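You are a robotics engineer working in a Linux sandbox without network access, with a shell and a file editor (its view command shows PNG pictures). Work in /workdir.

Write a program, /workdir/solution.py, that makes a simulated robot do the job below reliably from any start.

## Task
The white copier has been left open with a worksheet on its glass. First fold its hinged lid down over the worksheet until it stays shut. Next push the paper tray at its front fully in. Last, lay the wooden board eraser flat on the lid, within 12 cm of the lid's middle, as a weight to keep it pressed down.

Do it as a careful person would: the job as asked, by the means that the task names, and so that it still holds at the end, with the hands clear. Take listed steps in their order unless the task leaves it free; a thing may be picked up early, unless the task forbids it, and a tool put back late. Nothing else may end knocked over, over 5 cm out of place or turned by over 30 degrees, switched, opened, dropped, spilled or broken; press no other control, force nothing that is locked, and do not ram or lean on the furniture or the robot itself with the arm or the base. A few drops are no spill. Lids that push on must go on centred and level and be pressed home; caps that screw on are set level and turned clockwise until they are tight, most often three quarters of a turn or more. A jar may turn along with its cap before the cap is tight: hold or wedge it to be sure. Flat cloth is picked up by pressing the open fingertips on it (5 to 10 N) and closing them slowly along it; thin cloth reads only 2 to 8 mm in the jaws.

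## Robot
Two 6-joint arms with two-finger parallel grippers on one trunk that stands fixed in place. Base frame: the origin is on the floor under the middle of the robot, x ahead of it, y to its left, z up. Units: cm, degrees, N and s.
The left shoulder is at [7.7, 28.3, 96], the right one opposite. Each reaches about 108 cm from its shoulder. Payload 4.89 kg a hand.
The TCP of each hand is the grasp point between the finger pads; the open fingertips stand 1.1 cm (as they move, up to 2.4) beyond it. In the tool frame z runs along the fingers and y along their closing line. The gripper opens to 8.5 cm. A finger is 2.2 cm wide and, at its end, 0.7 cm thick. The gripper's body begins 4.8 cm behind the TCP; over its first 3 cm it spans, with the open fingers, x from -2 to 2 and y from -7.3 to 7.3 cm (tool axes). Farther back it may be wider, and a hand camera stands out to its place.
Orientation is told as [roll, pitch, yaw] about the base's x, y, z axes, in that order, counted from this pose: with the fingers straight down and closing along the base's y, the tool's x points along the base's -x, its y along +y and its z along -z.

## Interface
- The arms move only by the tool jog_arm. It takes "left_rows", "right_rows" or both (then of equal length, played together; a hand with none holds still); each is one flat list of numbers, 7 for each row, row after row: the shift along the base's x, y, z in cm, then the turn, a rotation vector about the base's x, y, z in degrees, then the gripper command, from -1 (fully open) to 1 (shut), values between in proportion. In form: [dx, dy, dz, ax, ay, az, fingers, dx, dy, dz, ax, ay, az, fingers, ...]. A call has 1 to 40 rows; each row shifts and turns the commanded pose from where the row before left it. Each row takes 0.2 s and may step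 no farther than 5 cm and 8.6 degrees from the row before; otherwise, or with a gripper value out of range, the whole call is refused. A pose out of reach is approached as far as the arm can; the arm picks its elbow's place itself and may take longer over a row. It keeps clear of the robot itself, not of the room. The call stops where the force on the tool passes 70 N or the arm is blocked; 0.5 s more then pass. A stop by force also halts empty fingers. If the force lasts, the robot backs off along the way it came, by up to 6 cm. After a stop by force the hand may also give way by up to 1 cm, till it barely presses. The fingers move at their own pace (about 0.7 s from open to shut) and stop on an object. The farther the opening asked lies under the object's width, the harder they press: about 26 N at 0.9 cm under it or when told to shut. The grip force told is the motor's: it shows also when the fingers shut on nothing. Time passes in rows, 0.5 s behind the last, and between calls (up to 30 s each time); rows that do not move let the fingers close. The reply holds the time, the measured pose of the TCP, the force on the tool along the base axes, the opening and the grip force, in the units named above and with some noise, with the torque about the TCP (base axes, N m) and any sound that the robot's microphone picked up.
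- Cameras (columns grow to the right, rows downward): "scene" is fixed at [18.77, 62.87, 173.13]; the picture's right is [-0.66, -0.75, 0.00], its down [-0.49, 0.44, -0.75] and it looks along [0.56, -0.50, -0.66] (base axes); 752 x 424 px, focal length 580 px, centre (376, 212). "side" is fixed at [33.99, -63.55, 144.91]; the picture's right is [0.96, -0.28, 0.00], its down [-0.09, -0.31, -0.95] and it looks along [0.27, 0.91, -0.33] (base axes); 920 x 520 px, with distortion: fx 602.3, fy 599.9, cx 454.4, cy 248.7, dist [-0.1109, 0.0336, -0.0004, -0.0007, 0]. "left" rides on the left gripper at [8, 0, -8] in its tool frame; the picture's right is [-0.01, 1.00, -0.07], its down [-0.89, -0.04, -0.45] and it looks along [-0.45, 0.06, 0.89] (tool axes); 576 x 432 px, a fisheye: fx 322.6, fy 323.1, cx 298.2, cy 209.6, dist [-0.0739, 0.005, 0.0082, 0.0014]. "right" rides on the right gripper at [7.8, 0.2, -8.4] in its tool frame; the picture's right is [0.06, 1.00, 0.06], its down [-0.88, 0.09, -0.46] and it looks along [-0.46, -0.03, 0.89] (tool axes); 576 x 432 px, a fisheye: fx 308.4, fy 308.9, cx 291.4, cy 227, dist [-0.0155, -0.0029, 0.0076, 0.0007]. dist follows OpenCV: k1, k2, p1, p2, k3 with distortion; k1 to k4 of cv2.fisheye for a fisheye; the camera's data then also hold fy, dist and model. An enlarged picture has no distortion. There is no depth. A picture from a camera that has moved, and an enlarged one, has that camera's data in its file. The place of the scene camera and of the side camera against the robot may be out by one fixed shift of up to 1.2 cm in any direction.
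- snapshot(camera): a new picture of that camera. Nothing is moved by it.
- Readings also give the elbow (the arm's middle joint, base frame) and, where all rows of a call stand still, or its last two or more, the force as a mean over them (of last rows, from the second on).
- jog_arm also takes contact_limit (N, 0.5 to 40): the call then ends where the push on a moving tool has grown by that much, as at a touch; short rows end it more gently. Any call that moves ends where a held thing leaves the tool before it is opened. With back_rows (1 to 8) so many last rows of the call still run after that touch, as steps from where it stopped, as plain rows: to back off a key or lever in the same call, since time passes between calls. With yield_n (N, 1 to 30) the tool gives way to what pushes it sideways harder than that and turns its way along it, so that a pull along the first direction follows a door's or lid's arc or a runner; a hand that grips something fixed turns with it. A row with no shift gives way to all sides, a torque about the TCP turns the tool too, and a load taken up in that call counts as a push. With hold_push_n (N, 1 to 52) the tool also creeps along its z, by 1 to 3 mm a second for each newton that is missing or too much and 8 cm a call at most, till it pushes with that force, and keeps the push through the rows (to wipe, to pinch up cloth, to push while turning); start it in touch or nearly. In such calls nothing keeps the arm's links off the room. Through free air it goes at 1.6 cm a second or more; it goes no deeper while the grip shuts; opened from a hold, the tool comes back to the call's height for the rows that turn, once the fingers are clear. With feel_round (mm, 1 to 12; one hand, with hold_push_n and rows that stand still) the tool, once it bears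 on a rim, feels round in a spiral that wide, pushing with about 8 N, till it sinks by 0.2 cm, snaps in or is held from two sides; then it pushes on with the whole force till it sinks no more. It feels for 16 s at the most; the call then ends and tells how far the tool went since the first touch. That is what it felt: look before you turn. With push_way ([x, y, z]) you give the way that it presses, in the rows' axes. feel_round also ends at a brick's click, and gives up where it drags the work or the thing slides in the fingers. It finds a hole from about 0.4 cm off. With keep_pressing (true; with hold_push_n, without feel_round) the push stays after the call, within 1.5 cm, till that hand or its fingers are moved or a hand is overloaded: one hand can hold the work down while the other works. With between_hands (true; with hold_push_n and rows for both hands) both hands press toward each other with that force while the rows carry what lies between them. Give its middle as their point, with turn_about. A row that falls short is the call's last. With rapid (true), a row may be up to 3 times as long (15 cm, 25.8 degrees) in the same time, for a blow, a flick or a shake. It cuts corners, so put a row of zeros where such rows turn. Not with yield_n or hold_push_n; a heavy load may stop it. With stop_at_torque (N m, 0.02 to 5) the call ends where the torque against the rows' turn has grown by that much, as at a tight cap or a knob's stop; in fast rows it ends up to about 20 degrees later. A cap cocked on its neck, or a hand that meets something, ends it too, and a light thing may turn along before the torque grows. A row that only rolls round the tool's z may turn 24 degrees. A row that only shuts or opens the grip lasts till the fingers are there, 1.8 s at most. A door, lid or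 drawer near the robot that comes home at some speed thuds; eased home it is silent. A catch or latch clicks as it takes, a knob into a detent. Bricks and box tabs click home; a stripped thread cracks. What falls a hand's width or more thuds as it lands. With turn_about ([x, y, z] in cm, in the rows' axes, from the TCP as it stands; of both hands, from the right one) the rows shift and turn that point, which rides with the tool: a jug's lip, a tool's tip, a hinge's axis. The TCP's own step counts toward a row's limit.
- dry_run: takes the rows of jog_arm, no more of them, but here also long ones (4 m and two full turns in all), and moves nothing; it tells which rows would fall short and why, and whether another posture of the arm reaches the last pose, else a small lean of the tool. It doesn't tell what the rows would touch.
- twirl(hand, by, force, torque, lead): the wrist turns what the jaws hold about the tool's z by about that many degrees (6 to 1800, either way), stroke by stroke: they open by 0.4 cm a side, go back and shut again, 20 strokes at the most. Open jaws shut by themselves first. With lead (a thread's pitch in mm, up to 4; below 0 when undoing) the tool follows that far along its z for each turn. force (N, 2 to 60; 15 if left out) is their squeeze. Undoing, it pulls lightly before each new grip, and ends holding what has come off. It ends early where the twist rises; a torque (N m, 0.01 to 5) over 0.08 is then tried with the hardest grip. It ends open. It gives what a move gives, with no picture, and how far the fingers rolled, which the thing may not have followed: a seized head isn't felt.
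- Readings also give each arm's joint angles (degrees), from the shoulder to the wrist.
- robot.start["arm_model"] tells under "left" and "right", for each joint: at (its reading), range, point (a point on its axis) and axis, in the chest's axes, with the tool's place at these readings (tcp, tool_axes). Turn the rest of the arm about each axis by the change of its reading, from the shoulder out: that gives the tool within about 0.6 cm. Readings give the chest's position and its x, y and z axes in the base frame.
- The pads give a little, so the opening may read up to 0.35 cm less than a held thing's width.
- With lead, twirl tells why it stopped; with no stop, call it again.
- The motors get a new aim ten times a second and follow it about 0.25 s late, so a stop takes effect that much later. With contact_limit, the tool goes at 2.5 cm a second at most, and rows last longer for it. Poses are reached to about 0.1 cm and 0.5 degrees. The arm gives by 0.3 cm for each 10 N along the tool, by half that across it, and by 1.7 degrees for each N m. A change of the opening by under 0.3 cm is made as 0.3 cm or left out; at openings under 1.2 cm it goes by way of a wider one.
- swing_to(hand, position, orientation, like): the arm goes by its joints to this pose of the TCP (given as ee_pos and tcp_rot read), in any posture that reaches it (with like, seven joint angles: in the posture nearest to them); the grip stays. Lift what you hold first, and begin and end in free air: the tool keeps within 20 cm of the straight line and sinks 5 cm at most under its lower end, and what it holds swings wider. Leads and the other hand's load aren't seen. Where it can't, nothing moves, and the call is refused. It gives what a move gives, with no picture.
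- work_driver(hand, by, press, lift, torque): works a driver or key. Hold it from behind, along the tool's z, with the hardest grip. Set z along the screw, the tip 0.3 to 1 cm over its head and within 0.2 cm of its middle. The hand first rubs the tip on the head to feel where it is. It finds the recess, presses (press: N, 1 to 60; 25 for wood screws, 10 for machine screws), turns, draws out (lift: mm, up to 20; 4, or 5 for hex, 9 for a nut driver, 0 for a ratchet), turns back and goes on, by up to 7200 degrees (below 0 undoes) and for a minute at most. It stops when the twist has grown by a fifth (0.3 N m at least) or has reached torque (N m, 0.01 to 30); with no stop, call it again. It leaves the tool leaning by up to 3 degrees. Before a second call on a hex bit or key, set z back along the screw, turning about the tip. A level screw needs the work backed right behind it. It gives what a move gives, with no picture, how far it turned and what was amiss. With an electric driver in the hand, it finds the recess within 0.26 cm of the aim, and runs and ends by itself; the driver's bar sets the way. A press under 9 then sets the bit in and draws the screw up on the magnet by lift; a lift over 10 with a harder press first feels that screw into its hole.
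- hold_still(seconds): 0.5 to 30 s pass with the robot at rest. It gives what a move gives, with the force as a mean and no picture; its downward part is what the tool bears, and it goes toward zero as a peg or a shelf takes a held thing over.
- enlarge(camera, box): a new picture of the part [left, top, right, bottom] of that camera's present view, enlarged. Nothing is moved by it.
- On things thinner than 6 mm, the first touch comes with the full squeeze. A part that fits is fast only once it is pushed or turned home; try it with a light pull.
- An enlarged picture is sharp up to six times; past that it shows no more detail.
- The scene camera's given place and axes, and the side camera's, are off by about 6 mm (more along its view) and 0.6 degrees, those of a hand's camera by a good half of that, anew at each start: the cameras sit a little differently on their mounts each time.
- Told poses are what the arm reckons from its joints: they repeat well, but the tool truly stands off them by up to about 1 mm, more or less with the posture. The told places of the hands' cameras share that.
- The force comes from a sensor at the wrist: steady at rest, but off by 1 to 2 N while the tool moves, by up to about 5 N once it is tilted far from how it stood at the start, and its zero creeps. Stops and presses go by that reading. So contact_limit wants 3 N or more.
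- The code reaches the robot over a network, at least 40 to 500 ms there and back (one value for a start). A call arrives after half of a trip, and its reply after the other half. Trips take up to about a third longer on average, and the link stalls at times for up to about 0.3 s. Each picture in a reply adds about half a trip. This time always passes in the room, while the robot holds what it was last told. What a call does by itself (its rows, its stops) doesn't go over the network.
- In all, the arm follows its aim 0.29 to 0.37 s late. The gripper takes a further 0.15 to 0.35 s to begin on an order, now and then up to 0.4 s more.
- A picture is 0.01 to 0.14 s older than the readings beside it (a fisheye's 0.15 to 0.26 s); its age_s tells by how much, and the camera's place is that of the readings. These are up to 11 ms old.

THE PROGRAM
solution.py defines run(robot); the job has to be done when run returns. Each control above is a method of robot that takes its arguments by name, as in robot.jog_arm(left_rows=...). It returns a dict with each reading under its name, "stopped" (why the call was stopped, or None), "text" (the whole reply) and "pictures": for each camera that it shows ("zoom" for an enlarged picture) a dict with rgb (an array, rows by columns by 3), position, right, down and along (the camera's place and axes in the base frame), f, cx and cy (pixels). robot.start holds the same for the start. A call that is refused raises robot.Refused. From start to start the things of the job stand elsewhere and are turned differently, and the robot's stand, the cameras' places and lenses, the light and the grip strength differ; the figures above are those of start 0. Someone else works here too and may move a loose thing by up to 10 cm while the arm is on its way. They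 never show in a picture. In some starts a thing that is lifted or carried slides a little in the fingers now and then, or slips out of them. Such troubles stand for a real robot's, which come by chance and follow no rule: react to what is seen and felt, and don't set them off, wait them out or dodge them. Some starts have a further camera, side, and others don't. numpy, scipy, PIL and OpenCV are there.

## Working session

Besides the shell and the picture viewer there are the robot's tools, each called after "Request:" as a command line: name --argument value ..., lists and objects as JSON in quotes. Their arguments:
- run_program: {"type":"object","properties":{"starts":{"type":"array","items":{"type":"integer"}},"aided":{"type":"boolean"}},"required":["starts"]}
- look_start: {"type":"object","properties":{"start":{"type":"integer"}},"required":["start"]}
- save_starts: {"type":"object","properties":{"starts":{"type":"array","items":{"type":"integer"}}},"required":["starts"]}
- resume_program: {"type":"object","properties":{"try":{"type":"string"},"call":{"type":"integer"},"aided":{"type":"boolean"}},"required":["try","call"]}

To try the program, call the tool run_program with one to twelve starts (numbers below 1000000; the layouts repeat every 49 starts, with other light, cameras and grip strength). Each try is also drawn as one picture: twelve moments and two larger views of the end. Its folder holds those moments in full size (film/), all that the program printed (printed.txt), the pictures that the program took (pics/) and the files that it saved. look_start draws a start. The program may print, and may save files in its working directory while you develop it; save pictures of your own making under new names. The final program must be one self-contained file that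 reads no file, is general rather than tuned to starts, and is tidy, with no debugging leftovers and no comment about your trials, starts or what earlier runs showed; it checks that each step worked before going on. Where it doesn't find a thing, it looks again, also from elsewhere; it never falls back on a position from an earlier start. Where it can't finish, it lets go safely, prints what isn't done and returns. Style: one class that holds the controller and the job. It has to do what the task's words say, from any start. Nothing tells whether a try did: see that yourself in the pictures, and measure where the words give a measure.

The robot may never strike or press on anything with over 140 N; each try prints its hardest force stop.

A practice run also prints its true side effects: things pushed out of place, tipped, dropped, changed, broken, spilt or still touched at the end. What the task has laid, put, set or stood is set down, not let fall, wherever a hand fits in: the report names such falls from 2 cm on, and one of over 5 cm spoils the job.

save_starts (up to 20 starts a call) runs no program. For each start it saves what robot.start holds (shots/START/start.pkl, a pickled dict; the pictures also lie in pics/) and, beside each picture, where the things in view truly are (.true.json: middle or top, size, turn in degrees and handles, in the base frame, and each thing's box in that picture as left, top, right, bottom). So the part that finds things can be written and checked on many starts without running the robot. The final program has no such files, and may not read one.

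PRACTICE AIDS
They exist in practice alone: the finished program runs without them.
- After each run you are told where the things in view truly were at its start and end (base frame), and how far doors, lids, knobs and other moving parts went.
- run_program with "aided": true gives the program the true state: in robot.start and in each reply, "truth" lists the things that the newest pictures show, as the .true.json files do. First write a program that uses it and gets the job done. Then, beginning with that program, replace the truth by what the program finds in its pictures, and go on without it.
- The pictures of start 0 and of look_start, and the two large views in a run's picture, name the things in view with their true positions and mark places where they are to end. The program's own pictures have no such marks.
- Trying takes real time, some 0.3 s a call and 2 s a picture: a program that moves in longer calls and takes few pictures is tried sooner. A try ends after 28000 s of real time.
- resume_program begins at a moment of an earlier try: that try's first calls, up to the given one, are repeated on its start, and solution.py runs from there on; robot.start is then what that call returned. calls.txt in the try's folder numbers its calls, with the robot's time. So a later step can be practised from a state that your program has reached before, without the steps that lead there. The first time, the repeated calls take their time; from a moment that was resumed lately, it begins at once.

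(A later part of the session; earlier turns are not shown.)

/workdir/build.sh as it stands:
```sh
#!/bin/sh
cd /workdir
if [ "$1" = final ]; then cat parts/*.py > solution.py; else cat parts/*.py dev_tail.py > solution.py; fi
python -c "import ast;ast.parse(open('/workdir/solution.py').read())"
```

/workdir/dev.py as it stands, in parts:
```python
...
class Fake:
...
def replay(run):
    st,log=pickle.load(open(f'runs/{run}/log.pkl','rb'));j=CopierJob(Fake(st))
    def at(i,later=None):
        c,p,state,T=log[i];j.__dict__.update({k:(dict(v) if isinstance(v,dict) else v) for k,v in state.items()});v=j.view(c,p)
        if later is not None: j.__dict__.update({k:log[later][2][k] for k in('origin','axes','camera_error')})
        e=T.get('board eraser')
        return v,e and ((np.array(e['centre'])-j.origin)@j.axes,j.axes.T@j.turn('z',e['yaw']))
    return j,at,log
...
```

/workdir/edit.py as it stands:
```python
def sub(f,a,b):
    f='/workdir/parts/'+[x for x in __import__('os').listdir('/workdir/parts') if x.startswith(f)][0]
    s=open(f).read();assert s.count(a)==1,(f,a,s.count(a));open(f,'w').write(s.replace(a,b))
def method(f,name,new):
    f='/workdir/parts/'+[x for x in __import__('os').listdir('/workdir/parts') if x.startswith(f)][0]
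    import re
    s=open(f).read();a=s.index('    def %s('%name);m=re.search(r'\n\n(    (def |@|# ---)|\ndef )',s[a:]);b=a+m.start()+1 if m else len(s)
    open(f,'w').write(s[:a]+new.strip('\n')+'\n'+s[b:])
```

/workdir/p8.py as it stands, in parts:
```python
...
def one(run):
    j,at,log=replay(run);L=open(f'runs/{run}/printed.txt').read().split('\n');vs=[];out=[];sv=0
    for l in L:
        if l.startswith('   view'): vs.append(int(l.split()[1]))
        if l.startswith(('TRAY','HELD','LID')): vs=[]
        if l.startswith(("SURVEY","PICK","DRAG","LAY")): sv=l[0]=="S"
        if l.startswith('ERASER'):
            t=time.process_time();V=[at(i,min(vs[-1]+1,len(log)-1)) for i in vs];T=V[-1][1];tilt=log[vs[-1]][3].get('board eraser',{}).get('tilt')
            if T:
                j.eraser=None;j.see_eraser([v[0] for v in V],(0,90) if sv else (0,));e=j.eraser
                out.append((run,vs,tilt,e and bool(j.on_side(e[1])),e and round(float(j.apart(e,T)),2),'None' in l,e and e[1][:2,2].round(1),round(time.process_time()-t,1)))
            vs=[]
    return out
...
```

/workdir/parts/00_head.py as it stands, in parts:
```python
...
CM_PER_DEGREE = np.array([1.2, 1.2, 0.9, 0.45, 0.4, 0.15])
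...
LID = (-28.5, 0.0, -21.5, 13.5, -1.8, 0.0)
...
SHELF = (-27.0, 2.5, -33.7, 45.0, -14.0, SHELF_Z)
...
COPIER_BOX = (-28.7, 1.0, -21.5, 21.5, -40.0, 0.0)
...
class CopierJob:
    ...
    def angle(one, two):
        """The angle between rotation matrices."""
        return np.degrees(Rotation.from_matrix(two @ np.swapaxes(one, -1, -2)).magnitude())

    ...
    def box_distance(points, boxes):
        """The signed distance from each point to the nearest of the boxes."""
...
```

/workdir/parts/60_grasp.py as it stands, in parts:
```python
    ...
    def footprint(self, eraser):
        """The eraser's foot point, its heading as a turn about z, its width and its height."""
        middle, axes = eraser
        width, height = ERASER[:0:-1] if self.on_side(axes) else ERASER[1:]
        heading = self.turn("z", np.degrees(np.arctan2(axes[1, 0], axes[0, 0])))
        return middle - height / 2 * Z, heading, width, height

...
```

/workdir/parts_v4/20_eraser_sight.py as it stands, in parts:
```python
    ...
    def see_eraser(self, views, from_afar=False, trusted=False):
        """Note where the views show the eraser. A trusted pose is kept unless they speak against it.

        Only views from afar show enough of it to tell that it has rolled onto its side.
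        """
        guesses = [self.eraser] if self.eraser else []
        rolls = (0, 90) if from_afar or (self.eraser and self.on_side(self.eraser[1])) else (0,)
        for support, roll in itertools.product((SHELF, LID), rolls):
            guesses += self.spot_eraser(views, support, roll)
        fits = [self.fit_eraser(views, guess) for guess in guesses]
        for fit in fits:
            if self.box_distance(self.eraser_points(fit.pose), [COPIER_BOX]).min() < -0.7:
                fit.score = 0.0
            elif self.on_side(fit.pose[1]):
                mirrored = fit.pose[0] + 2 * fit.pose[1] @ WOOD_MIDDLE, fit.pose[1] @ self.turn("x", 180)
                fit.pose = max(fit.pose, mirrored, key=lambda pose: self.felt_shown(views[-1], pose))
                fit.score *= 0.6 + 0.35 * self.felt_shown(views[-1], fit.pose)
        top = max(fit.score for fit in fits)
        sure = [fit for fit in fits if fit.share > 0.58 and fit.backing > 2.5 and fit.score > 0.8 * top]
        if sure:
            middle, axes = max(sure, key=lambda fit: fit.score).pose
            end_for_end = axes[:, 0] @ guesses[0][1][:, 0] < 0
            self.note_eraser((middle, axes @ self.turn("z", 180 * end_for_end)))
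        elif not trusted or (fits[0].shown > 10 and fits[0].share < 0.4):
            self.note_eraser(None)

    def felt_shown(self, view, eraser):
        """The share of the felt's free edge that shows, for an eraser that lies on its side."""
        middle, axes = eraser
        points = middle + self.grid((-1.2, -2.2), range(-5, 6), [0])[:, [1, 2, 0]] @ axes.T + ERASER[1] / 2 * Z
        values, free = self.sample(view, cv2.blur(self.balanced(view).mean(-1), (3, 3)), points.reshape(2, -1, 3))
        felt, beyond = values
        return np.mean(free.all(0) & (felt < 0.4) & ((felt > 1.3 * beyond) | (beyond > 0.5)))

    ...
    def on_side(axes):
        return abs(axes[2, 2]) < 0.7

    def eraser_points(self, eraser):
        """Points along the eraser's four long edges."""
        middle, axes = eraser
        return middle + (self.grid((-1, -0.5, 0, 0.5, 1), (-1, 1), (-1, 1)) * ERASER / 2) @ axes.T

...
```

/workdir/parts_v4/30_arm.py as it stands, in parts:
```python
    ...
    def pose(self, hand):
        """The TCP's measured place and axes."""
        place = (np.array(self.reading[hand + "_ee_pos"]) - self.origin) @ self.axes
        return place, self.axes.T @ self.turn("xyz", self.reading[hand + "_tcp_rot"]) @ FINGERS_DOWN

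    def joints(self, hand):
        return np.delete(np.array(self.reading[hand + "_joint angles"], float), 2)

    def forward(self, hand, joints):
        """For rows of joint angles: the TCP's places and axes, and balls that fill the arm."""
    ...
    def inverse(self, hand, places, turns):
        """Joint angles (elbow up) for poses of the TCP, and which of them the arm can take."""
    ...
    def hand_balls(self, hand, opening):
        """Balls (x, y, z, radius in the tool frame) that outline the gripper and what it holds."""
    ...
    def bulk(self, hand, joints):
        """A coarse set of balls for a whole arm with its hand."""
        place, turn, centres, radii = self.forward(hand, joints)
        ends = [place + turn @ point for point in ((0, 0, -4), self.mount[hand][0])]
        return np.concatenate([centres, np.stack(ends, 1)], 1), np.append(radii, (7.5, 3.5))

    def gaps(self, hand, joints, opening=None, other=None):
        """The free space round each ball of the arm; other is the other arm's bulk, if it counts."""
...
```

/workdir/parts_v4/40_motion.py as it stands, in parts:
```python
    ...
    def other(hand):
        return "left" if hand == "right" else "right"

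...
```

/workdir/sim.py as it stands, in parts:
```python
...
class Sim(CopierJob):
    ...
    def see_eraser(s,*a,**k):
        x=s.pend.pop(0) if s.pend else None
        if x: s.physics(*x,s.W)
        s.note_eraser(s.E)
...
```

```bash
cd /workdir && cat sim.py && cat summ.py && cat odd.py && cat brief.sh && cat lint.py
```

```text
"""Offline kinematic stand-in: runs the planning of the whole job with true places."""
from dev import *
from multiprocessing import Pool
import traceback,os
SLIP=bool(os.environ.get('SLIP'))
def yaw(e): return (np.degrees(np.arctan2(e[1][1,0],e[1][0,0]))+90)%180-90
class Sim(CopierJob):
    def setpose(s,h,p,R):
        s.reading=dict(s.reading);q,ok=s.inverse(h,p,R)
        s.reading[h+'_ee_pos']=s.axes@p+s.origin
        s.reading[h+'_tcp_rot']=Rotation.from_matrix(s.axes@R@FINGERS_DOWN.T).as_euler('xyz',degrees=True)
        s.reading[h+'_joint angles']=np.insert(q[0],2,0)
    def jog(s,h,places,turns,check=False,**o):
        turns=np.broadcast_to(turns,(len(places),3,3));s.t+=.2*len(places)+.8
        for p,R in zip(places,turns):
            if h in s.held and 'contact_limit' in o and p[1]>-20 and (p+R@s.held[h][0])[2]<1.65: return 'touch'
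            if o.get('contact_limit')==4 and p[2]<s.floor: return 'touch'
            s.setpose(h,p,R)
        if check and not (s.phase=='tray' and places[-1][2]<0 and places[0][2]<0):
            g=s.gaps(h,s.inverse(h,places,turns)[0],other=s.bulk(s.other(h),s.joints(s.other(h))))
            if g.min()<s.least[0]: s.least=(g.min(),s.phase,worst(g.min(0),1))
    def set_jaws(s,h,op,rows=1):
        s.asked[h]=op;s.opening[h]=op if not s.span or op>s.span else s.span
    def press_home(s,h,way,home,*a):
        p,R=s.pose(h);s.setpose(h,p+way*(home-(p+s.fingertip(R,way))@way),R);s.out+=' '+h[0];return 0.
    def fit_copier(s,*a,**k): pass
    def see_lid(s,v): return 0.
    see_tray=see_lid
    def look(s,c): return {}
    def see_held(s,h): pass
    def survey(s,*a): p,s.phase=s.phase,'survey';r=super().survey(*a);s.phase=p;return r
    def hover(s,*a):
        sp,s.span=s.span,0;r=super().hover(*a);s.span=sp;return r
    def slide_poses(s,e,st,W): s.W=W;return super().slide_poses(e,st,W)
    def slide(s,h,st,W):
        s.phase='drag';s.floor=-99 if s.beside(st[3:]) else s.slide_poses(s.eraser,st[None],0)[0][0,2];s.pend=[None,(h,st)];super().slide(h,st,W);s.floor=-99
    pend=[]
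    def see_eraser(s,*a,**k):
        x=s.pend.pop(0) if s.pend else None
        if x: s.physics(*x,s.W)
        s.note_eraser(s.E)
    def physics(s,h,st,W):
        sh=W[-1];s.out+=' |%s %s %s|'%(h[0],st.round(0).astype(int).tolist(),sh[:2].round(1).tolist());m,a=s.E;r=s.r
        if s.beside(st[3:]):
            p=m+a[:,:2]@st[3:]+r.normal(0,.15,3)*(1,1,0);n=4;c=r.uniform(5,6.5);mu=r.uniform(.05,.2);R=r.uniform(.9,1.4)
            for sh in np.repeat(np.diff(W,axis=0),4,0):
                p=p+sh/n;l=complex(*((p-m)@a)[:2]);core=np.clip(l.real,-5,5)+1j*np.clip(l.imag,-1.8,1.8);nm=np.exp(1j*np.angle(core-l));lev=1j*core/nm/c;mo=complex(*(sh@a)[:2])/nm
                f=mo-lev*(lev.conjugate()*mo).real/(1+abs(lev)**2);f=1+1j*np.clip(f.imag/max(f.real,1e-6),-mu,mu);sp=(lev.conjugate()*f).real
                am=max(.5+R-abs(core-l),0)/max(1+sp*lev.real,.3);d=am*f*nm;m=m+a[:,:2]@(d.real,d.imag);a=Rz(am*sp/c)@a
            s.E=m,a
        elif not SLIP: s.E=(m+sh+r.normal(0,.15,3)*(1,1,0),Rz(r.normal(0,.01)*np.linalg.norm(sh))@a)
    def better_places(s,*a): o=s.out;r=super().better_places(*a);s.out=o;return r
    def best_grasp(s,e):
        g=super().best_grasp(e);s.out+=' (%.1f %.1f %.0f) m%.2f r%.2f'%(*e[0][:2],yaw(e),g[0],g[1]);return g
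    def pick(s,h,st,op):
        s.phase='pick';s.out+=' PICK %s %s'%(h[0],st.round(1).tolist());s.span=s.grasp_poses(s.eraser,st[None])[2][0];return super().pick(h,st,op)
    def lay(s,h):
        s.phase='lay';p,R=s.lay_pose(h);s.E=(p+R@s.held[h][0],R@s.held[h][1]);r=super().lay(h);s.span=0;s.out+=' LAID %.0f'%np.linalg.norm((s.E[0]-LID_MIDDLE)[:2]);return r
def one(a):
    s,k=a;_,e=job(s);j=Sim(Fake(start(s)));j.origin,j.axes=_.origin,_.axes;r=j.r=np.random.default_rng(100*s+k);t=time.process_time()
    while k:
        e=(np.array([r.uniform(*((-22,-7) if k<10 else (-8,-3))),r.uniform(-31.8,-25),-10.5]),Rz(r.uniform(0,np.pi)))
        if e[0][1]+5.5*abs(e[1][1,0])+2.3*abs(e[1][0,0])<-22.3 and e[0][0]+5.5*abs(e[1][0,0])+2.3*abs(e[1][1,0])<-.5: break
    T=truth(s);j.lid_angle=T['copier lid']['now'];j.tray_out=T['copier paper tray']['now']
    j.E=e;j.span=0;j.t=0;j.out='%d/%d'%(s,k);j.least=(9,'','')
    try:
        j.phase='lid';j.shut_lid();j.phase='tray';j.push_tray();j.lay_eraser();j.phase='home';j.withdraw()
    except RuntimeError as x: j.out+=' FAIL %s %s'%(j.phase,x)
    except Exception: j.out+=traceback.format_exc()
    return j.out+' least %.2f %s %s'%j.least+' cpu %.0fs t %.0f'%(time.process_time()-t,j.t)
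if __name__=='__main__':
  S=eval(sys.argv[1]);K=eval(sys.argv[2]) if len(sys.argv)>2 else [0]
  with Pool(2) as p:
    for o in p.imap(one,[(s,k) for k in K for s in S]): print(o,flush=True)
import re,sys
L=open('v/sim.txt').read().split('\n');n=0
for l in L:
    m=re.search(r'least (\S+)',l);g=re.findall(r' m(\S+) r',l)
    if l and (not m or 'FAIL' in l or float(m[1])<.6 or float(g[-1])<.1 or l.count('|')>2): print(l[:330]);n+=1
print(n,'of',len(L),sum('|' in l for l in L),'dragged')
import sys,glob,re
import numpy as np
for d in sorted(glob.glob(f'runs/{sys.argv[1]}_*')):
    L=open(d+'/printed.txt').read().split('\n');ph='';out=[];n=dict(DRAG=0,PICK=0,SURVEY=0);sh=[];fm={}
    for i,l in enumerate(L):
        w=l.split(' ')[0]
        if w in('STROKE','SURVEY','DRAG','PICK','LAY','WITHDRAW'): ph=w if w!='STROKE' else ('TRAY' if sh else 'LID')
        if w in n: n[w]+=1
        if w=='SHORT': sh.append(l.split()[1])
        if w in('TROUBLE','CRASH','Not','Nothing') or l.startswith(('  REFUSED','  DRY','ERASER None','TRAY None')): out.append(l[:90])
        m=re.search(r' F \[([^]]*)\]',l)
        if m: fm[ph]=max(fm.get(ph,0),round(float(np.linalg.norm(np.array(m[1].split(),float)))))
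        if 'stopped' in l and (ph in('PICK','SURVEY','WITHDRAW') or 'left the tool' in l or re.search(r' (12|8) stopped',l) and ph=='LAY' or ' 15 stopped' in l and ph=='DRAG') or re.search('sound|thud|heard',l) : out.append(ph+re.sub(' +',' ',l)[:150])
    cs=[l.split()[2] for l in L if l.startswith('COPIER')];g=[l.split()[2]+'/'+l.split()[4] for l in L if l.startswith('GRASP')]
    print(d.split('start')[1],'d%d p%d s%d'%tuple(n.values()),'short',*sh,'cop',cs[0],min(cs),'grasp',*g,'F',*[k[:1]+str(v) for k,v in fm.items()],*['\n      '+o for o in out])
#!/bin/sh
for d in /workdir/runs/$1_*; do echo "== $(basename $d)"; grep -E "^(LID|TRAY|SHORT|ERASER|GRASP|DRAG|HELD|TROUBLE|CRASH|Not|  REFUSED|  DRY|END)" $d/printed.txt | sed 's/  */ /g;s/ tilt 0//g' | cut -c1-150 | tr '\n' '|'; echo; done
import ast,re
src=open('solution.py').read();t=ast.parse(src)
loads=[n.id for n in ast.walk(t) if isinstance(n,ast.Name) and isinstance(n.ctx,ast.Load)];attrs=[n.attr for n in ast.walk(t) if isinstance(n,ast.Attribute) and isinstance(n.ctx,ast.Load)]
for n in t.body:
    if isinstance(n,ast.Assign):
        for x in ast.walk(n.targets[0]):
            if isinstance(x,ast.Name) and x.id not in loads: print('unused const',x.id)
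    if isinstance(n,(ast.Import,ast.ImportFrom)):
        for a in n.names:
            if (a.asname or a.name) not in loads: print('unused import',a.name)
c=[n for n in t.body if isinstance(n,ast.ClassDef)][0];defs={f.name for f in c.body if isinstance(f,ast.FunctionDef)}
stored={n.attr for n in ast.walk(c) if isinstance(n,ast.Attribute) and isinstance(n.ctx,ast.Store)}
for a in stored-set(attrs): print('unused attr',a)
for n in ast.walk(c):
    if isinstance(n,ast.Attribute) and getattr(n.value,'id','')=='self' and n.attr not in defs|stored: print('undefined',n.attr)
for f in c.body:
    if isinstance(f,ast.FunctionDef):
        if f.name not in attrs and f.name!='__init__': print('unused method',f.name)
        L={n.id for n in ast.walk(f) if isinstance(n,ast.Name) and isinstance(n.ctx,ast.Load)}
        for v in ({n.id for n in ast.walk(f) if isinstance(n,ast.Name) and isinstance(n.ctx,ast.Store)}|{a.arg for a in f.args.args})-L-{'_'}: print('unused local',f.name,v)
print(len(src.split('\n')),'lines',len(defs),'methods; no doc:',[f.name for f in c.body if isinstance(f,ast.FunctionDef) and not ast.get_docstring(f)])
print([l for l in src.split('\n') if re.search(r'open\(|truth|print\(| $',l)])
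```

```bash
cd /workdir && grep -nE "^(ERASER|SURVEY|PICK|DRAG|LAY|TROUBLE|GRASP|HELD|Not|WITHDRAW)|   view" runs/036_start118/printed.txt | tail -90 | cut -c1-140
```

```text
195:   view 35 left
197:ERASER None 
198:TROUBLE RuntimeError('the eraser is not to be seen')
199:SURVEY right [-16.  -23.5  -8.8]
202:   view 36 right
204:ERASER None 
205:SURVEY left [-16.  -23.5  -8.8]
210:   view 37 left
212:ERASER None 
213:SURVEY right [-20.  -25.5  -8.8]
218:   view 38 right
220:ERASER None 
221:SURVEY left [-20.  -25.5  -8.8]
226:   view 39 left
228:ERASER [-19.09 -36.73 -10.5 ] 23 tilt 0 
229:GRASP merit 0.31 room 1.46 right [  0.   28.  -23.    1.3   0.    0. ] 7.0 0.3s
230:PICK
237:   view 40 right
238:ERASER None 
239:SURVEY right [-16.  -23.5  -8.8]
243:   view 41 right
245:ERASER [-11.76 -35.59 -10.5 ] -0 tilt 0 
246:GRASP merit -0.61 room 0.82 right [  0.   -4.  -24.5  -0.5   1.    0. ] 8.5 0.2s
247:PICK
252:   view 42 right
253:ERASER None 
254:SURVEY right [-16.  -23.5  -8.8]
258:   view 43 right
260:ERASER None 
261:SURVEY left [-16.  -23.5  -8.8]
266:   view 44 left
268:ERASER None 
269:SURVEY right [-20.  -25.5  -8.8]
274:   view 45 right
276:ERASER None 
277:SURVEY left [-20.  -25.5  -8.8]
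282:   view 46 left
284:ERASER [-15.62 -35.51 -10.5 ] 0 tilt 0 
285:GRASP merit -0.56 room 0.85 right [  0.   -2.  -24.5   0.    1.    0. ] 8.5 0.2s
286:PICK
292:   view 47 right
293:ERASER None 
294:SURVEY right [-16.  -23.5  -8.8]
298:   view 48 right
300:ERASER None 
301:SURVEY left [-16.  -23.5  -8.8]
306:   view 49 left
308:ERASER None 
309:SURVEY right [-20.  -25.5  -8.8]
314:   view 50 right
316:ERASER None 
317:SURVEY left [-20.  -25.5  -8.8]
322:   view 51 left
324:ERASER None 
325:SURVEY right [-14.4  -4.    1. ]
330:   view 52 right
332:ERASER None 
333:SURVEY left [-14.4  -4.    1. ]
338:   view 53 left
340:ERASER [-21.04  46.49  -9.9 ] 0 tilt 90 
341:GRASP merit -6.62 room -3.31 left [  0.  -62.    0.   -4.1   1.    0. ] 8.5 0.2s
342:TROUBLE RuntimeError('no hand fits in beside the eraser')
343:SURVEY right [-16.  -23.5  -8.8]
348:   view 54 right
350:ERASER None 
351:SURVEY left [-16.  -23.5  -8.8]
356:   view 55 left
358:ERASER None 
359:SURVEY right [-20.  -25.5  -8.8]
364:   view 56 right
366:ERASER None 
367:SURVEY left [-20.  -25.5  -8.8]
372:   view 57 left
374:ERASER None 
375:SURVEY right [-14.4  -4.    1. ]
380:   view 58 right
382:ERASER None 
383:SURVEY left [-14.4  -4.    1. ]
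388:   view 59 left
390:ERASER None 
391:SURVEY right [-14.4  32.    0. ]
396:   view 60 right
398:ERASER None 
399:SURVEY left [-14.4  32.    0. ]
404:   view 61 left
406:ERASER [-28.84  27.49 -10.5 ] -90 tilt 0 
407:GRASP merit -3.31 room -1.31 right [  0.  -10.  -11.   -4.1   1.    0. ] 8.5 0.5s
408:TROUBLE RuntimeError('no hand fits in beside the eraser')
409:Not done: lay the eraser on the lid (no hand fits in beside the eraser).
410:WITHDRAW
```

```bash
cd /workdir && python - <<'EOF'
from edit import *
sub('20','''            if self.box_distance(self.eraser_points(fit.pose), [COPIER_BOX]).min() < -0.7:
                fit.score = 0.0
''','''            if not self.can_rest(fit.pose):
                fit.score = 0.0
''')
sub('20','''    def felt_shown(self, view, eraser):''','''    def can_rest(self, eraser):
        """Whether the eraser could lie so: borne under its middle, and not inside the copier."""
        borne = self.box_distance(self.footprint(eraser)[0][None], [SHELF, LID])[0] < 0.8
        return borne and self.box_distance(self.eraser_points(eraser), [COPIER_BOX]).min() > -0.7

    def felt_shown(self, view, eraser):''')
EOF
cat > p17.py <<'EOF'
from dev import *
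from multiprocessing import Pool
np.set_printoptions(precision=1,suppress=True,linewidth=200)
def one(run):
    try: j,at,log=replay(run)
    except Exception as e: return []
    L=open(f'runs/{run}/printed.txt').read().split('\n');vs=[];out=[];sv=0
    fits=[];f0=j.fit_eraser
    def spy(*a,**k): r=f0(*a,**k);fits.append(r);return r
    j.fit_eraser=spy
    for l in L:
        if l.startswith('   view'): vs.append(int(l.split()[1]))
        if l.startswith(('TRAY','HELD','LID')): vs=[]
        if l.startswith(("SURVEY","PICK","DRAG","LAY")): sv=l[0]=="S"
        if l.startswith('ERASER') and vs:
            V=[at(i,min(vs[-1]+1,len(log)-1)) for i in vs];fits.clear()
            if not sv: V=V[-1:]
            j.see_eraser([v[0] for v in V],bool(sv));e=j.eraser
            f=e and min(fits,key=lambda f:np.linalg.norm(f.pose[0]-e[0]))
            out.append((run,vs,int(sv),e and e[0],e and int(j.on_side(e[1])),f and (int(f.shown),round(float(f.share),2),round(float(f.backing),1),round(float(f.score))),l[7:40]))
            vs=[]
    return out
if __name__=='__main__':
    runs=[r[5:] for g in sys.argv[1:] for r in sorted(glob.glob(f'runs/{g}*'))]
    with Pool(2) as p: R=sum(p.map(one,runs,1),[])
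    pickle.dump(R,open('v/p17.pkl','wb'))
    for r in R:
        if r[0]=='036_start118' and r[3] is not None or (r[3] is None)!=('None' in r[6]): print(*r)
    for sv in (0,1):
        S=np.array([r[5] for r in R if r[3] is not None and r[2]==sv and r[0]!='036_start118'])
        print(sv,len(S),np.percentile(S,[0,2,10,50],axis=0).round(2).tolist())
EOF
OMP_NUM_THREADS=1 timeout 570 python p17.py 036_ 034_ 025_ 038_
```

```text
036_start118 [16, 17] 1 [-17.  -27.8 -10.5] 0 (128, 0.98, 33.5, 124) [-17.05 -27.78 -10.47] -14 tilt 0
036_start118 [18] 0 [-17.1 -27.8 -10.5] 0 (53, 0.96, 16.5, 49) [-17.13 -27.77 -10.47] -14 tilt 0
036_start118 [19] 0 [-20.7 -29.  -10.5] 0 (53, 0.96, 17.0, 49) [-20.74 -28.98 -10.5 ] -15 tilt 0
036_start118 [20] 0 [-20.7 -28.9 -10.5] 0 (22, 0.92, 7.2, 18) [-20.74 -28.94 -10.5 ] -16 tilt 0
036_start118 [21] 0 [-23.4 -29.7 -10.5] 0 (20, 0.91, 7.2, 17) [-23.43 -29.7  -10.5 ] -16 tilt 0
036_start118 [22] 0 None None None [-23.43 -29.7  -10.5 ] -16 tilt 0
036_start118 [25, 26] 1 [-12.9 -32.3  -9.9] 1 (59, 0.61, 2.6, 16) [-12.85 -32.35  -9.9 ] 0 tilt 90 
036_start118 [39] 1 None None None [-19.09 -36.73 -10.5 ] 23 tilt 0 
036_start118 [41] 1 None None None [-11.76 -35.59 -10.5 ] -0 tilt 0 
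036_start118 [46] 1 None None None [-15.62 -35.51 -10.5 ] 0 tilt 0 
036_start118 [53] 1 [-20.4  41.8  -9.9] 1 (29, 0.81, 4.0, 11) [-21.04  46.49  -9.9 ] 0 tilt 90 
036_start118 [61] 1 None None None [-28.84  27.49 -10.5 ] -90 tilt 0
034_start68 [19] 0 None None None [-12.28 -27.46 -10.49] 11 tilt 0 
025_start58 [23] 0 [-21.3 -32.6 -10.5] 0 (36, 0.89, 4.1, 29) None 
025_start73 [19] 0 [-23.5 -28.7 -10.5] 0 (29, 0.94, 9.5, 25) None 
038_start118 [0] 0 None None None [-23.43 -29.7  -10.5 ] -16 tilt 0
0 144 [[26.0, 0.78, 2.8, 22.0], [28.0, 0.89, 3.8, 24.0], [39.3, 0.94, 4.86, 35.0], [57.5, 0.96, 11.45, 50.0]]
1 56 [[13.0, 0.61, 3.6, 10.0], [34.7, 0.71, 13.52, 30.3], [64.0, 0.88, 16.15, 59.5], [121.0, 0.98, 31.6, 112.5]]
```

```bash
cd /workdir && python - <<'EOF'
import pickle,numpy as np
np.set_printoptions(precision=1,suppress=True)
for r in pickle.load(open('v/p17.pkl','rb')):
    if r[3] is not None and r[2] and r[5][3]<60: print(*r)
EOF
grep -l "ERASER.*tilt 90" runs/*/printed.txt
```

```text
036_start118 [25, 26] 1 [-12.9 -32.3  -9.9] 1 (59, 0.61, 2.6, 16) [-12.85 -32.35  -9.9 ] 0 tilt 90 
036_start118 [53] 1 [-20.4  41.8  -9.9] 1 (29, 0.81, 4.0, 11) [-21.04  46.49  -9.9 ] 0 tilt 90 
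034_start68 [23] 1 [-12.   -0.4   1.7] 0 (13, 0.87, 3.6, 10) [-12.08  -0.37   1.7 ] -79 tilt 0
034_start79 [20] 1 [-15.9 -26.7 -10.5] 0 (58, 0.97, 15.5, 54) [-15.92 -26.71 -10.49] 11 tilt 0 
025_start55 [21] 1 [-11.9 -30.6 -10.5] 0 (33, 0.94, 13.3, 29) [-11.92 -30.64 -10.49] -15 tilt 0
025_start58 [24] 1 [-21.3 -32.7 -10.5] 0 (50, 0.94, 16.6, 44) [-21.25 -32.71 -10.49] -3 tilt 0 
025_start64 [16, 17] 1 [-22.4 -27.8 -10.5] 0 (115, 0.61, 20.3, 42) [-22.36 -27.76 -10.51] -27 tilt 0
025_start73 [20] 1 [-23.5 -28.7 -10.5] 0 (63, 0.97, 17.6, 59) [-23.5  -28.74 -10.49] 42 tilt 0 
runs/031_start99/printed.txt
runs/032_start99/printed.txt
runs/036_start118/printed.txt
```

```bash
cd /workdir && OMP_NUM_THREADS=1 timeout 570 python p17.py 031_start99 032_start99 >/dev/null; python - <<'EOF'
import pickle,numpy as np
np.set_printoptions(precision=1,suppress=True)
for r in pickle.load(open('v/p17.pkl','rb')): print(*r)
EOF
grep -nE "^(ERASER|SURVEY|PICK|DRAG|LAY|TROUBLE|GRASP|HELD|Not|WITHDRAW)" runs/032_start99/printed.txt | cut -c1-150; ls runs | tr '\n' ' ' | cut -c1-3000 | tr ' ' '\n' | grep -E "^02[6-9]|^03[0-3]" | tr '\n' ' '
```

```text
031_start99 [0] 1 [-17.5 -32.3  -9.9] 1 (56, 0.97, 11.1, 50) [-17.6  -32.31  -9.9 ] 45 tilt 90
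031_start99 [1] 0 [-17.7 -32.5  -9.9] 1 (64, 0.97, 13.2, 57) [-16.87 -33.37  -9.89] 45 tilt 90
031_start99 [2] 0 [-17.7 -32.4  -9.9] 1 (45, 0.96, 5.2, 39) [-17.68 -32.4   -9.9 ] 45 tilt 90
031_start99 [3] 0 [-17.7 -32.5  -9.9] 1 (64, 0.97, 12.9, 57) [-16.83 -33.34  -9.89] 45 tilt 90
031_start99 [4] 0 [-17.7 -32.4  -9.9] 1 (46, 0.94, 5.2, 37) [-17.68 -32.39  -9.89] 45 tilt 90
031_start99 [5] 0 [-17.7 -32.5  -9.9] 1 (64, 0.94, 11.8, 54) [-16.88 -33.39  -9.9 ] 45 tilt 90
031_start99 [6] 0 [-17.7 -32.4  -9.9] 1 (48, 0.94, 5.2, 38) [-17.65 -32.39  -9.89] 45 tilt 90
031_start99 [7] 0 [-17.7 -32.5  -9.9] 1 (64, 0.97, 13.2, 57) [-16.89 -33.39  -9.89] 45 tilt 90
031_start99 [8] 0 [-17.7 -32.4  -9.9] 1 (45, 0.96, 5.2, 38) [-17.67 -32.44  -9.9 ] 45 tilt 90
031_start99 [9] 0 [-17.7 -32.5  -9.9] 1 (64, 0.97, 11.9, 57) [-16.85 -33.32  -9.89] 45 tilt 90
031_start99 [10] 0 [-17.7 -32.4  -9.9] 1 (45, 0.96, 5.2, 38) [-17.69 -32.41  -9.9 ] 45 tilt 90
031_start99 [11] 0 [-17.7 -32.4  -9.9] 1 (64, 0.97, 12.3, 57) [-16.83 -33.28  -9.89] 45 tilt 90
031_start99 [12] 0 [-17.7 -32.4  -9.9] 1 (45, 0.96, 5.3, 38) [-17.68 -32.4   -9.9 ] 45 tilt 90
031_start99 [13] 0 [-17.7 -32.5  -9.9] 1 (64, 0.95, 12.1, 55) [-17.7  -32.4   -9.89] 45 tilt 90
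031_start99 [16] 0 None None None None  TRUE [-14.76  -4.41   1.73]
031_start99 [17] 1 None None None None  TRUE [-14.71  -4.38   1.73]
031_start99 [18] 1 None None None None  TRUE [-14.68  -4.38   1.73]
031_start99 [19, 20] 1 None None None None  TRUE [-14.74  -4.37   1.71]
031_start99 [21] 1 None None None None  TRUE [-14.75  -4.38   1.72]
031_start99 [22] 1 None None None None  TRUE [-14.8   -4.37   1.73]
031_start99 [23] 1 None None None None  TRUE [-14.78  -4.38   1.73]
031_start99 [24] 1 None None None [-15.51  44.94 -10.5 ] -0 tilt 0 
032_start99 [0] 1 [-17.5 -32.4  -9.9] 1 (56, 0.97, 11.0, 50) [-17.46 -32.38  -9.9 ] 45 tilt 90
032_start99 [1] 0 [-17.7 -32.5  -9.9] 1 (64, 0.97, 11.3, 57) [-17.63 -32.46  -9.89] 45 tilt 90
032_start99 [4] 0 [-15.7  -3.3   1.7] 0 (52, 0.96, 10.3, 48) [-15.74  -3.35   1.69] 66 tilt 0 
1:SURVEY right [-16.  -23.5  -8.8]
7:ERASER [-17.46 -32.38  -9.9 ] 45 tilt 90  TRUE [-17.58 -32.43  -9.87] 45 tilt 0 90
8:GRASP merit 1.49 room 2.22 right [ 0. 16. -2.  0.  0.  0.] 6.5 0.4s
9:PICK
15:ERASER [-17.63 -32.46  -9.89] 45 tilt 90  TRUE [-17.58 -32.43  -9.87] 45 tilt 0 90
21:LAY
23:HELD [-0.13 -0.    2.73] [-0.16  0.06  2.69] [-17.69 -32.44  -5.39] 45 tilt 90  TRUE [-17.69 -32.52  -5.37] 45 tilt 0 90
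28:HELD [-0.16  0.06  2.69] [-0.17  0.07  2.76] [-14.4   -4.01   6.09] 65 tilt 35  TRUE [-14.48  -4.     6.23] 65 tilt 0 35
34:ERASER [-15.74  -3.35   1.69] 66 tilt 0  TRUE [-15.82  -3.36   1.73] 67 tilt 0 0
35:WITHDRAW
026_start64 026_start65 028_start104 028_start105 028_start113 028_start114 028_start98 028_start99 029_start106 029_start107 029_start115 029_start98 029_start99 030_start105 030_start113 030_start115 030_start98 031_start99 032_start99 033_start105 033_start115 033_start98 
```

```bash
cd /workdir && python - <<'EOF'
from edit import *
sub('20','''        sure = [fit for fit in fits if fit.share > 0.58 and fit.backing > 2.5 and fit.score > 0.8 * top]
''','''        sure = [fit for fit in fits if fit.share > (0.83 if self.on_side(fit.pose[1]) else 0.58)
                and fit.backing > 2.5 and fit.score > 0.8 * top]
''')
EOF
./build.sh; OMP_NUM_THREADS=1 timeout 575 python sim.py "range(36)" "[0,2]" > v/sim.txt; python summ.py
```

```text
0/0 l r (-18.7 -29.1 43) m1.45 r2.29 PICK l [180.0, 10.0, 7.0, 0.5, 0.0, 0.0] LAID 0 least 0.56 lay cpl 1.59 cpu 6s t 105
1/0 r l (-20.6 -29.0 56) m1.44 r2.20 PICK r [0.0, 0.0, -7.0, -1.3, 0.0, 0.0] LAID 0 least 0.47 lay cpl 1.49 cpu 4s t 100
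5/0 r r (-11.5 -29.1 -2) m-0.73 r-0.12 |r [60, -10, -24, 0, 0] [-4.8, 0.2]| (-16.2 -29.0 -0) m-0.68 r-0.09 |r [60, -10, -24, 0, 0] [-7.3, 0.4]| (-23.2 -28.8 1) m0.58 r1.31 PICK r [0.0, -44.0, -10.5, -4.1, 0.0, 0.0] LAID 0 least 1.27 lay cpl 1.27 cpu 15s t 131
8/0 r r (-17.9 -28.8 87) m0.82 r1.01 PICK r [180.0, -16.0, -2.0, 2.3, 0.0, 0.5] LAID 7 least 0.39 lay blk 1.07 cpu 6s t 101
9/0 l r (-11.1 -31.8 1) m-2.59 r-0.76 |r [0, -30, -20, -2, 0] [-2.7, -0.1]| (-13.8 -32.0 2) m-0.82 r0.40 |r [30, -10, -19, -2, 0] [-7.2, 1.0]| (-21.0 -31.2 -1) m1.22 r1.83 PICK l [0.0, -34.0, -5.5, -1.3, 0.0, 0.0] LAID 0 least 0.74 survey cpl 0.74 cpu 17s t 158
10/0 r r (-12.0 -29.7 -3) m-0.68 r-0.07 |r [60, -10, -23, -2, 0] [-6.8, 0.6]| (-18.8 -29.1 4) m-0.96 r-0.26 |r [-120, -20, -24, 0, 0] [-4.7, 0.5]| (-23.5 -28.8 5) m0.47 r1.13 PICK r [0.0, 34.0, 14.5, 4.1, 0.0, 0.0] LAID 0 least 1.13 pick pad2 1.13 cpu 15s t 141
13/0 r r (-17.9 -29.9 78) m1.05 r1.11 PICK r [0.0, 16.0, 0.0, -1.8, 0.0, 0.0] LAID 0 least 0.46 lay blk 1.16 cpu 5s t 109
18/0 l r (-22.0 -31.0 16) m1.09 r1.38 PICK r [0.0, -14.0, -11.0, 0.0, 0.0, 0.0] LAID 7 least 0.40 lay cap 1.45 cpu 5s t 98
20/0 r r (-16.9 -27.8 -14) m-1.69 r-0.46 |r [60, -10, -23, 0, 0] [-3.6, -1.1]| (-20.3 -28.8 -14) m-1.20 r-0.17 |r [150, 0, -22, -4, 0] [-3.2, -1.0]| (-23.5 -29.8 -14) m0.34 r1.21 PICK r [180.0, 58.0, 4.5, 4.1, 1.0, 0.0] LAID 0 least 0.60 pick cpl 0.60 cpu 16s t 145
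23/0 r r (-15.8 -30.8 5) m0.25 r0.61 |r [60, -10, -24, 0, 0] [-5.0, 1.5]| (-20.9 -29.3 3) m-0.57 r-0.01 |r [60, -10, -24, 0, 0] [-2.6, 0.7]| (-23.4 -28.6 3) m0.58 r1.33 PICK r [0.0, -40.0, -12.0, -4.1, 0.0, 0.0] LAID 0 least 1.20 lay cpl 1.20 cpu 16s t 129
24/0 r r (-18.1 -28.6 43) m-1.71 r-0.45 |l [0, -40, -24, -2, 0] [-2.4, -0.0]| (-20.6 -28.7 42) m-0.17 r1.97 |l [-120, -40, -27, 0, 0] [-2.9, 0.1]| (-23.4 -28.7 41) m0.48 r2.12 PICK l [0.0, -20.0, -20.5, -1.8, 1.0, 0.0] LAID 0 least 1.03 lay cpl 1.49 cpu 16s t 150
28/0 l r (-13.9 -30.9 39) m1.23 r2.09 PICK l [0.0, 0.0, -14.0, -1.3, 0.0, 0.0] LAID 0 least 0.48 lay cpl 1.47 cpu 5s t 124
29/0 r r (-17.9 -28.9 38) m1.07 r1.49 PICK r [0.0, -6.0, -11.0, -1.8, 0.0, 0.0] LAID 2 least 0.57 lay cpl 1.49 cpu 5s t 93
30/0 r r (-15.9 -26.9 9) m-2.25 r-1.00 |r [120, -10, -24, 0, 0] [-4.6, -1.1]| (-20.5 -28.0 7) m-1.44 r-0.42 |r [60, -10, -24, 0, 0] [-3.0, -0.6]| (-23.6 -28.5 6) m0.55 r1.04 PICK r [0.0, -34.0, -13.5, -3.6, 0.0, 0.0] LAID 0 least 1.01 drag cap 1.01 cpu 15s t 137
32/0 r r (-13.6 -28.3 6) m-1.90 r-0.78 |r [90, -10, -23, 0, 0] [-4.4, -0.7]| (-18.0 -28.9 8) m-1.36 r-0.45 |r [30, 0, -22, -2, -1] [-5.5, 0.3]| (-23.7 -28.5 10) m0.27 r1.12 PICK r [0.0, -28.0, -19.0, -4.1, 0.0, 0.0] LAID 0 least 0.91 drag bump 0.91 cpu 14s t 131
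4/2 r l (-17.3 -25.9 5) m-2.27 r-0.84 |r [90, 0, -25, 0, 0] [-1.4, -1.9]| (-18.7 -27.6 4) m-0.53 r0.30 |r [60, 0, -24, 0, 0] [-2.3, -3.4]| (-21.1 -31.0 5) m1.09 r1.24 PICK r [0.0, -6.0, -9.0, -0.5, 0.0, 0.0] LAID 0 least 0.80 lay cap 1.27 cpu 16s t 137
5/2 r r (-19.9 -29.2 -33) m0.89 r1.06 PICK r [0.0, 20.0, 1.5, -3.1, 0.0, 0.0] LAID 0 least 0.56 lay cpl 1.27 cpu 5s t 102
7/2 r l (-20.2 -30.5 -75) m1.48 r2.18 PICK r [0.0, 10.0, -4.5, -0.5, 0.0, 0.0] LAID 0 least 0.44 lay blk 1.50 cpu 4s t 97
8/2 r r (-7.0 -29.0 17) m-1.46 r-0.31 |r [150, -20, -22, -2, -1] [-2.7, 0.1]| (-9.7 -28.9 17) m-1.32 r-0.36 |r [90, -10, -23, -2, 0] [-13.8, 0.3]| (-23.5 -28.5 25) m0.48 r1.02 PICK r [0.0, -2.0, -16.0, -4.1, 0.0, 0.0] LAID 0 least 1.02 pick cpl 1.02 cpu 14s t 147
9/2 l r (-13.1 -30.8 -72) m-0.83 r0.23 |r [0, -30, -19, -2, -1] [-2.8, -0.0]| (-16.1 -31.4 -73) m-0.32 r0.44 |r [30, -10, -19, 0, 0] [-7.4, 0.4]| (-23.5 -31.0 -74) m0.95 r1.66 PICK l [0.0, 24.0, -14.0, -2.3, 0.0, 0.0] LAID 0 least 0.48 lay blk 1.47 cpu 18s t 163
13/2 r r (-19.8 -30.7 11) m0.13 r0.53 |r [90, -10, -24, 0, 0] [-2.2, 1.3]| (-22.3 -29.6 12) m-0.38 r0.20 |r [90, -10, -24, 0, 0] [-1.2, 1.0]| (-23.4 -28.9 11) m0.38 r1.42 PICK r [0.0, -26.0, -19.0, -4.1, 0.0, 0.0] LAID 0 least 1.25 drag bump 1.25 cpu 15s t 128
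17/2 r r (-11.9 -31.5 18) m0.08 r0.65 PICK r [0.0, 14.0, -15.0, -3.1, 0.0, 0.0] LAID 0 least 0.42 lay bump 0.78 cpu 10s t 103
18/2 l r (-7.9 -28.6 -80) m-7.82 r-4.27 |r [90, -60, -26, 0, 1] [-2.1, 0.0]| (-10.2 -28.8 -79) m-6.91 r-3.15 |r [90, -50, -26, 0, 0] [-10.8, -1.0]| (-20.9 -29.8 -88) m1.08 r1.88 PICK r [0.0, 8.0, -16.5, -0.5, 0.0, 0.0] LAID 7 least 0.40 lay blk 1.39 cpu 12s t 138
19/2 r l (-14.7 -29.7 58) m1.48 r2.36 PICK r [0.0, 8.0, -1.0, -1.3, 0.0, 0.0] LAID 0 least 0.40 lay cap 1.54 cpu 4s t 96
20/2 r r (-19.7 -27.1 27) m-1.29 r-0.17 |r [60, -10, -23, -2, 0] [-0.7, -2.3]| (-20.4 -29.3 26) m-0.16 r0.47 |r [30, 0, -21, -2, 0] [-0.6, -1.7]| (-21.1 -31.0 26) m0.66 r1.04 PICK r [0.0, 26.0, -11.0, -3.6, 0.0, 0.0] LAID 0 least 0.41 lay bump 1.07 cpu 17s t 142
21/2 r r (-19.8 -31.6 -28) m1.39 r2.00 PICK r [180.0, 10.0, 6.5, -0.5, 0.0, 0.0] LAID 5 least 0.38 lay cpl 1.42 cpu 5s t 97
24/2 r r (-14.2 -28.3 17) m-3.19 r-1.29 |r [30, -10, -19, -4, -1] [-2.1, -0.1]| (-16.1 -28.3 16) m-1.78 r-0.11 |l [-120, -40, -24, -2, 0] [-7.4, -0.3]| (-23.3 -28.5 6) m1.06 r1.99 PICK l [0.0, -46.0, 1.0, -3.1, 0.0, 0.0] LAID 0 least 0.34 drag cpl 0.34 cpu 18s t 152
27/2 l r (-17.6 -30.0 -75) m1.13 r1.86 PICK l [0.0, 20.0, -6.0, -3.1, 0.0, 0.0] LAID 0 least 0.44 lay blk 1.54 cpu 6s t 115
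28/2 l r (-16.6 -30.1 70) m1.34 r2.19 PICK l [0.0, 8.0, -10.0, -1.8, 0.0, 0.0] LAID 0 least 0.47 lay blk 1.58 cpu 5s t 119
29/2 r r (-21.9 -29.0 -61) m1.24 r1.94 PICK r [0.0, 14.0, -10.0, -1.8, 0.0, 0.0] LAID 5 least 0.48 lay cap 1.52 cpu 5s t 93
31/2 r l (-18.6 -30.9 -81) m1.51 r2.32 PICK r [0.0, 8.0, 0.0, 0.0, 0.0, 0.0] LAID 0 least 0.38 lay blk 1.54 cpu 4s t 97
32/2 r r (-18.1 -27.6 -32) m-0.52 r0.32 |r [90, 0, -23, 0, 0] [0.8, -2.5]| (-17.3 -29.8 -32) m0.65 r1.01 PICK r [0.0, 38.0, 0.0, -3.1, 1.0, 0.0] LAID 0 least 0.54 lay tip 1.00 cpu 10s t 115
33/2 r r (-17.7 -29.7 -83) m1.04 r2.01 PICK r [0.0, 8.0, -18.0, -0.5, 0.0, 0.0] LAID 2 least 0.40 lay blk 1.57 cpu 5s t 94
33 of 73 25 dragged
```

```bash
cd /workdir && cat > g16.py <<'EOF'
import sim
from sim import *
np.set_printoptions(precision=2,suppress=True,linewidth=200)
j0=Sim.jog
def jog(s,h,places,turns,check=False,**o):
    if check and s.phase=='lay':
        g=s.gaps(h,s.inverse(h,places,turns)[0],other=s.bulk(s.other(h),s.joints(s.other(h))))
        i,k=np.unravel_index(g.argmin(),g.shape);n=len(names)
        pt=places[i]+turns[i]@s.hand_balls(h,s.opening[h])[k-25,:3] if 25<=k<n+20 else None
        print(len(places),places[0],places[-1],'min %.2f'%g.min(),i,k,n,g.shape,pt)
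    return j0(s,h,places,turns,check,**o)
Sim.jog=jog
for a in [(0,0),(1,0),(8,0),(31,2)]: print(one(a))
EOF
OMP_NUM_THREADS=1 python g16.py
```

```text
40 [-19.51 -29.51  -8.79] [-20.92 -27.59   4.54] min 0.56 0 93 75 (40, 122) [-21.23 -34.51 -11.94]
27 [-20.92 -27.6    5.49] [-15.16  -4.46   6.71] min 2.55 0 75 75 (27, 122) [-17.49 -21.69   2.55]
0/0 l r (-18.7 -29.1 43) m1.45 r2.29 PICK l [180.0, 10.0, 7.0, 0.5, 0.0, 0.0] LAID 0 least 0.56 lay cpl 1.59 cpu 6s t 105
49 [-21.29 -29.97  -9.01] [-21.18 -28.02   4.57] min 0.47 0 75 75 (49, 122) [-21.7  -34.84 -12.03]
19 [-21.13 -27.88   5.49] [-15.36  -4.89   6.55] min 2.31 0 15 75 (19, 122) None
1/0 r l (-20.6 -29.0 56) m1.44 r2.20 PICK r [0.0, 0.0, -7.0, -1.3, 0.0, 0.0] LAID 0 least 0.47 lay cpl 1.49 cpu 4s t 100
124 [-18.02 -30.57  -8.49] [-17.88 -28.92   6.03] min 0.39 0 93 75 (124, 122) [-16.04 -34.5  -12.11]
16 [-17.93 -28.59   6.64] [-21.97 -11.65   7.12] min 1.81 0 75 75 (16, 122) [-20.29 -22.28   1.63]
8/0 r r (-17.9 -28.8 87) m0.82 r1.01 PICK r [180.0, -16.0, -2.0, 2.3, 0.0, 0.5] LAID 7 least 0.39 lay blk 1.07 cpu 6s t 101
45 [-18.45 -30.6   -9.15] [-20.61 -27.83   4.22] min 0.38 0 75 75 (45, 122) [-15.28 -35.97 -12.12]
20 [-20.59 -27.7    4.92] [-14.45  -3.7    6.47] min 1.70 0 15 75 (20, 122) None
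31/2 r l (-18.6 -30.9 -81) m1.51 r2.32 PICK r [0.0, 8.0, 0.0, 0.0, 0.0, 0.0] LAID 0 least 0.38 lay blk 1.54 cpu 4s t 97
```

```bash
cd /workdir && cat > g17.py <<'EOF'
import sim
from sim import *
np.set_printoptions(precision=1,suppress=True,linewidth=200)
w0=Sim.way_up
def way_up(s,h):
    P=w0(s,h);p,R=s.forward(h,P)[:2]
    if s.verbose:
        for q,a,b,g in zip(P,p,R,s.gaps(h,P).min(1)): print(a,Rotation.from_matrix(b@R[0].T).as_euler('zyx',degrees=True),q,'%.2f'%g)
    s.out+=' UP len %.0f joint %.0f spin %.0f net %.0f'%(np.linalg.norm(np.diff(p,axis=0),axis=1).sum(),np.linalg.norm(np.diff(P,axis=0)*CM_PER_DEGREE,axis=1).sum(),s.angle(R[:-1],R[1:]).sum(),s.angle(R[0],R[-1]))
    return P
Sim.way_up=way_up;Sim.verbose=True
print(one((8,0)))
EOF
OMP_NUM_THREADS=1 python g17.py
```

```text
[-18.  -30.5  -8.6] [ 0.  0. -0.] [ -2.1  64.5  35.7  99.1 106.1 -93.2] 0.31
[-18.5 -30.9  -7.6] [ 0.  4. -2.] [ -1.8  67.   28.7  90.7 108.5 -92.7] 1.33
[-19.  -30.9  -7.1] [-0.1  0.  -2. ] [ -1.9  61.9  39.1 100.  108.1 -92.9] 1.35
[-19.5 -30.9  -6.4] [ 5.7 -4.2 -2. ] [ -2.1  56.6  49.8 111.4 107.6 -99.3] 1.50
[-20.  -30.5  -5.6] [ 5.6 -8.2 -2. ] [ -2.   53.4  56.1 118.5 107.2 -99.1] 1.46
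[-20.5 -30.1  -5.4] [ 5.7 -4.2  0. ] [ -2.2  54.3  52.4 111.4 105.6 -99.2] 1.34
[-20.5 -30.5  -4.7] [-0.3 -0.2 -2.4] [ -1.7  57.8  43.5 100.4 108.5 -92.4] 1.70
[-20.5 -30.5  -4.1] [-0.3 -0.2 -2.4] [ -1.7  57.6  43.   99.7 108.5 -92.4] 1.70
[-20.5 -30.5  -3.5] [-0.3 -0.2 -2.4] [ -1.7  57.4  42.5  99.  108.5 -92.4] 1.70
[-19.9 -30.5  -2.9] [-0.3 -0.2 -2.4] [ -1.6  58.4  39.6  97.2 108.5 -92.4] 1.68
[-18.4 -30.5  -2.3] [-0.3 -0.2 -2.4] [ -1.5  61.7  32.3  93.1 108.5 -92.3] 1.56
[-16.9 -30.1  -1.9] [ 5.7 -0.4 -0.4] [ -1.7  63.6  28.3  92.8 106.5 -98.8] 1.34
[-16.9 -30.1  -1.1] [ 5.7 -0.4 -2.4] [ -1.2  63.6  27.3  91.9 108.5 -98.2] 1.35
[-17.4 -30.1  -0.2] [ 5.7 -0.4 -4.4] [ -0.7  62.3  29.1  92.4 110.5 -97.7] 1.37
[-15.9 -30.1   0.4] [ 5.7 -0.4 -4.4] [ -0.6  67.5  18.   86.4 110.5 -97.7] 1.37
[-14.4 -30.1   1.1] [ 5.4 -4.4 -4.4] [ -0.6  67.3  18.3  90.5 110.1 -97.6] 1.47
[-14.9 -29.7   2. ] [ 5.4 -4.4 -6.4] [  0.2  65.7  20.6  91.2 112.2 -97. ] 1.38
[-15.4 -29.7   2.8] [ 5.4 -4.4 -8.4] [  0.6  64.2  22.8  91.9 114.2 -96.7] 1.53
[-15.9 -29.7   3.4] [-0.5 -3.5 -8.8] [  0.7  66.8  16.2  85.1 114.6 -90. ] 1.54
[-16.4 -29.7   4. ] [-0.5 -3.5 -8.8] [  0.7  64.8  19.2  86.1 114.6 -90.1] 1.54
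[-16.9 -29.7   4.4] [ 6.  -0.5 -8.4] [  0.6  65.1  17.8  83.7 114.5 -96.7] 1.53
[-17.4 -29.3   5.4] [  5.4  -4.4 -10.4] [  1.3  58.7  30.3  93.7 116.2 -96.1] 1.48
[-17.9 -28.9   6. ] [  5.4  -4.4 -10.4] [  1.6  57.5  31.6  93.8 116.3 -95.8] 1.50
8/0 r r (-17.9 -28.8 87) m0.82 r1.01 PICK r [180.0, -16.0, -2.0, 2.3, 0.0, 0.5] UP len 22 joint 125 spin 68 net 13 LAID 7 least 0.39 lay blk 1.07 cpu 6s t 101
```

```bash
cd /workdir && cat g14.py
```

```text
from dev import *
import re
from multiprocessing import Pool
def one(l):
    s=int(l.split('/')[0]);x,y,a=map(float,re.findall(r'\((\S+) (\S+) (\S+)\) m',l)[-1])
    j,_=job(s);j.lid_angle=0;E=(np.array([x,y,-10.5]),Rz(np.radians(a)));m,r,h,st,op=j.best_grasp(E)
    (p,),(R,),(sp,)=j.grasp_poses(E,st[None]);j.opening[h]=sp;j.held[h]=((E[0]-p)@R*(1,0,1),R.T@E[1])
    from sim import Sim;Sim.setpose(j,h,p,R);t=time.process_time()
    path=j.way_up(h);t=time.process_time()-t;P,T=j.forward(h,path)[:2];mid=P+T@j.held[h][0]
    ins=(np.minimum(P+1.2*T[...,2],mid)[:,:2]-(-27,-33.7)).min(1);g=j.gaps(h,j.resample(path,.3) if len(path)>1 else path)
    tilt=np.degrees(np.arccos(np.clip((T@j.held[h][1])[:,2,2],-1,1)))
    return '%s %s r%.1f n%d in %s gap %s ang %.0f tilt %.0f\n'%(l.split()[0],h[0],r,len(path),ins[[k for k in (0,2,4,8,12,20) if k<len(ins)]].round(1),worst(g.min(0),1),j.angle(T,R).max(),tilt.max())
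with Pool(2) as p:
    for o in p.imap(one,[l for l in open('v/sim.txt') if '/0 ' in l]): print(o,end='',flush=True)
```

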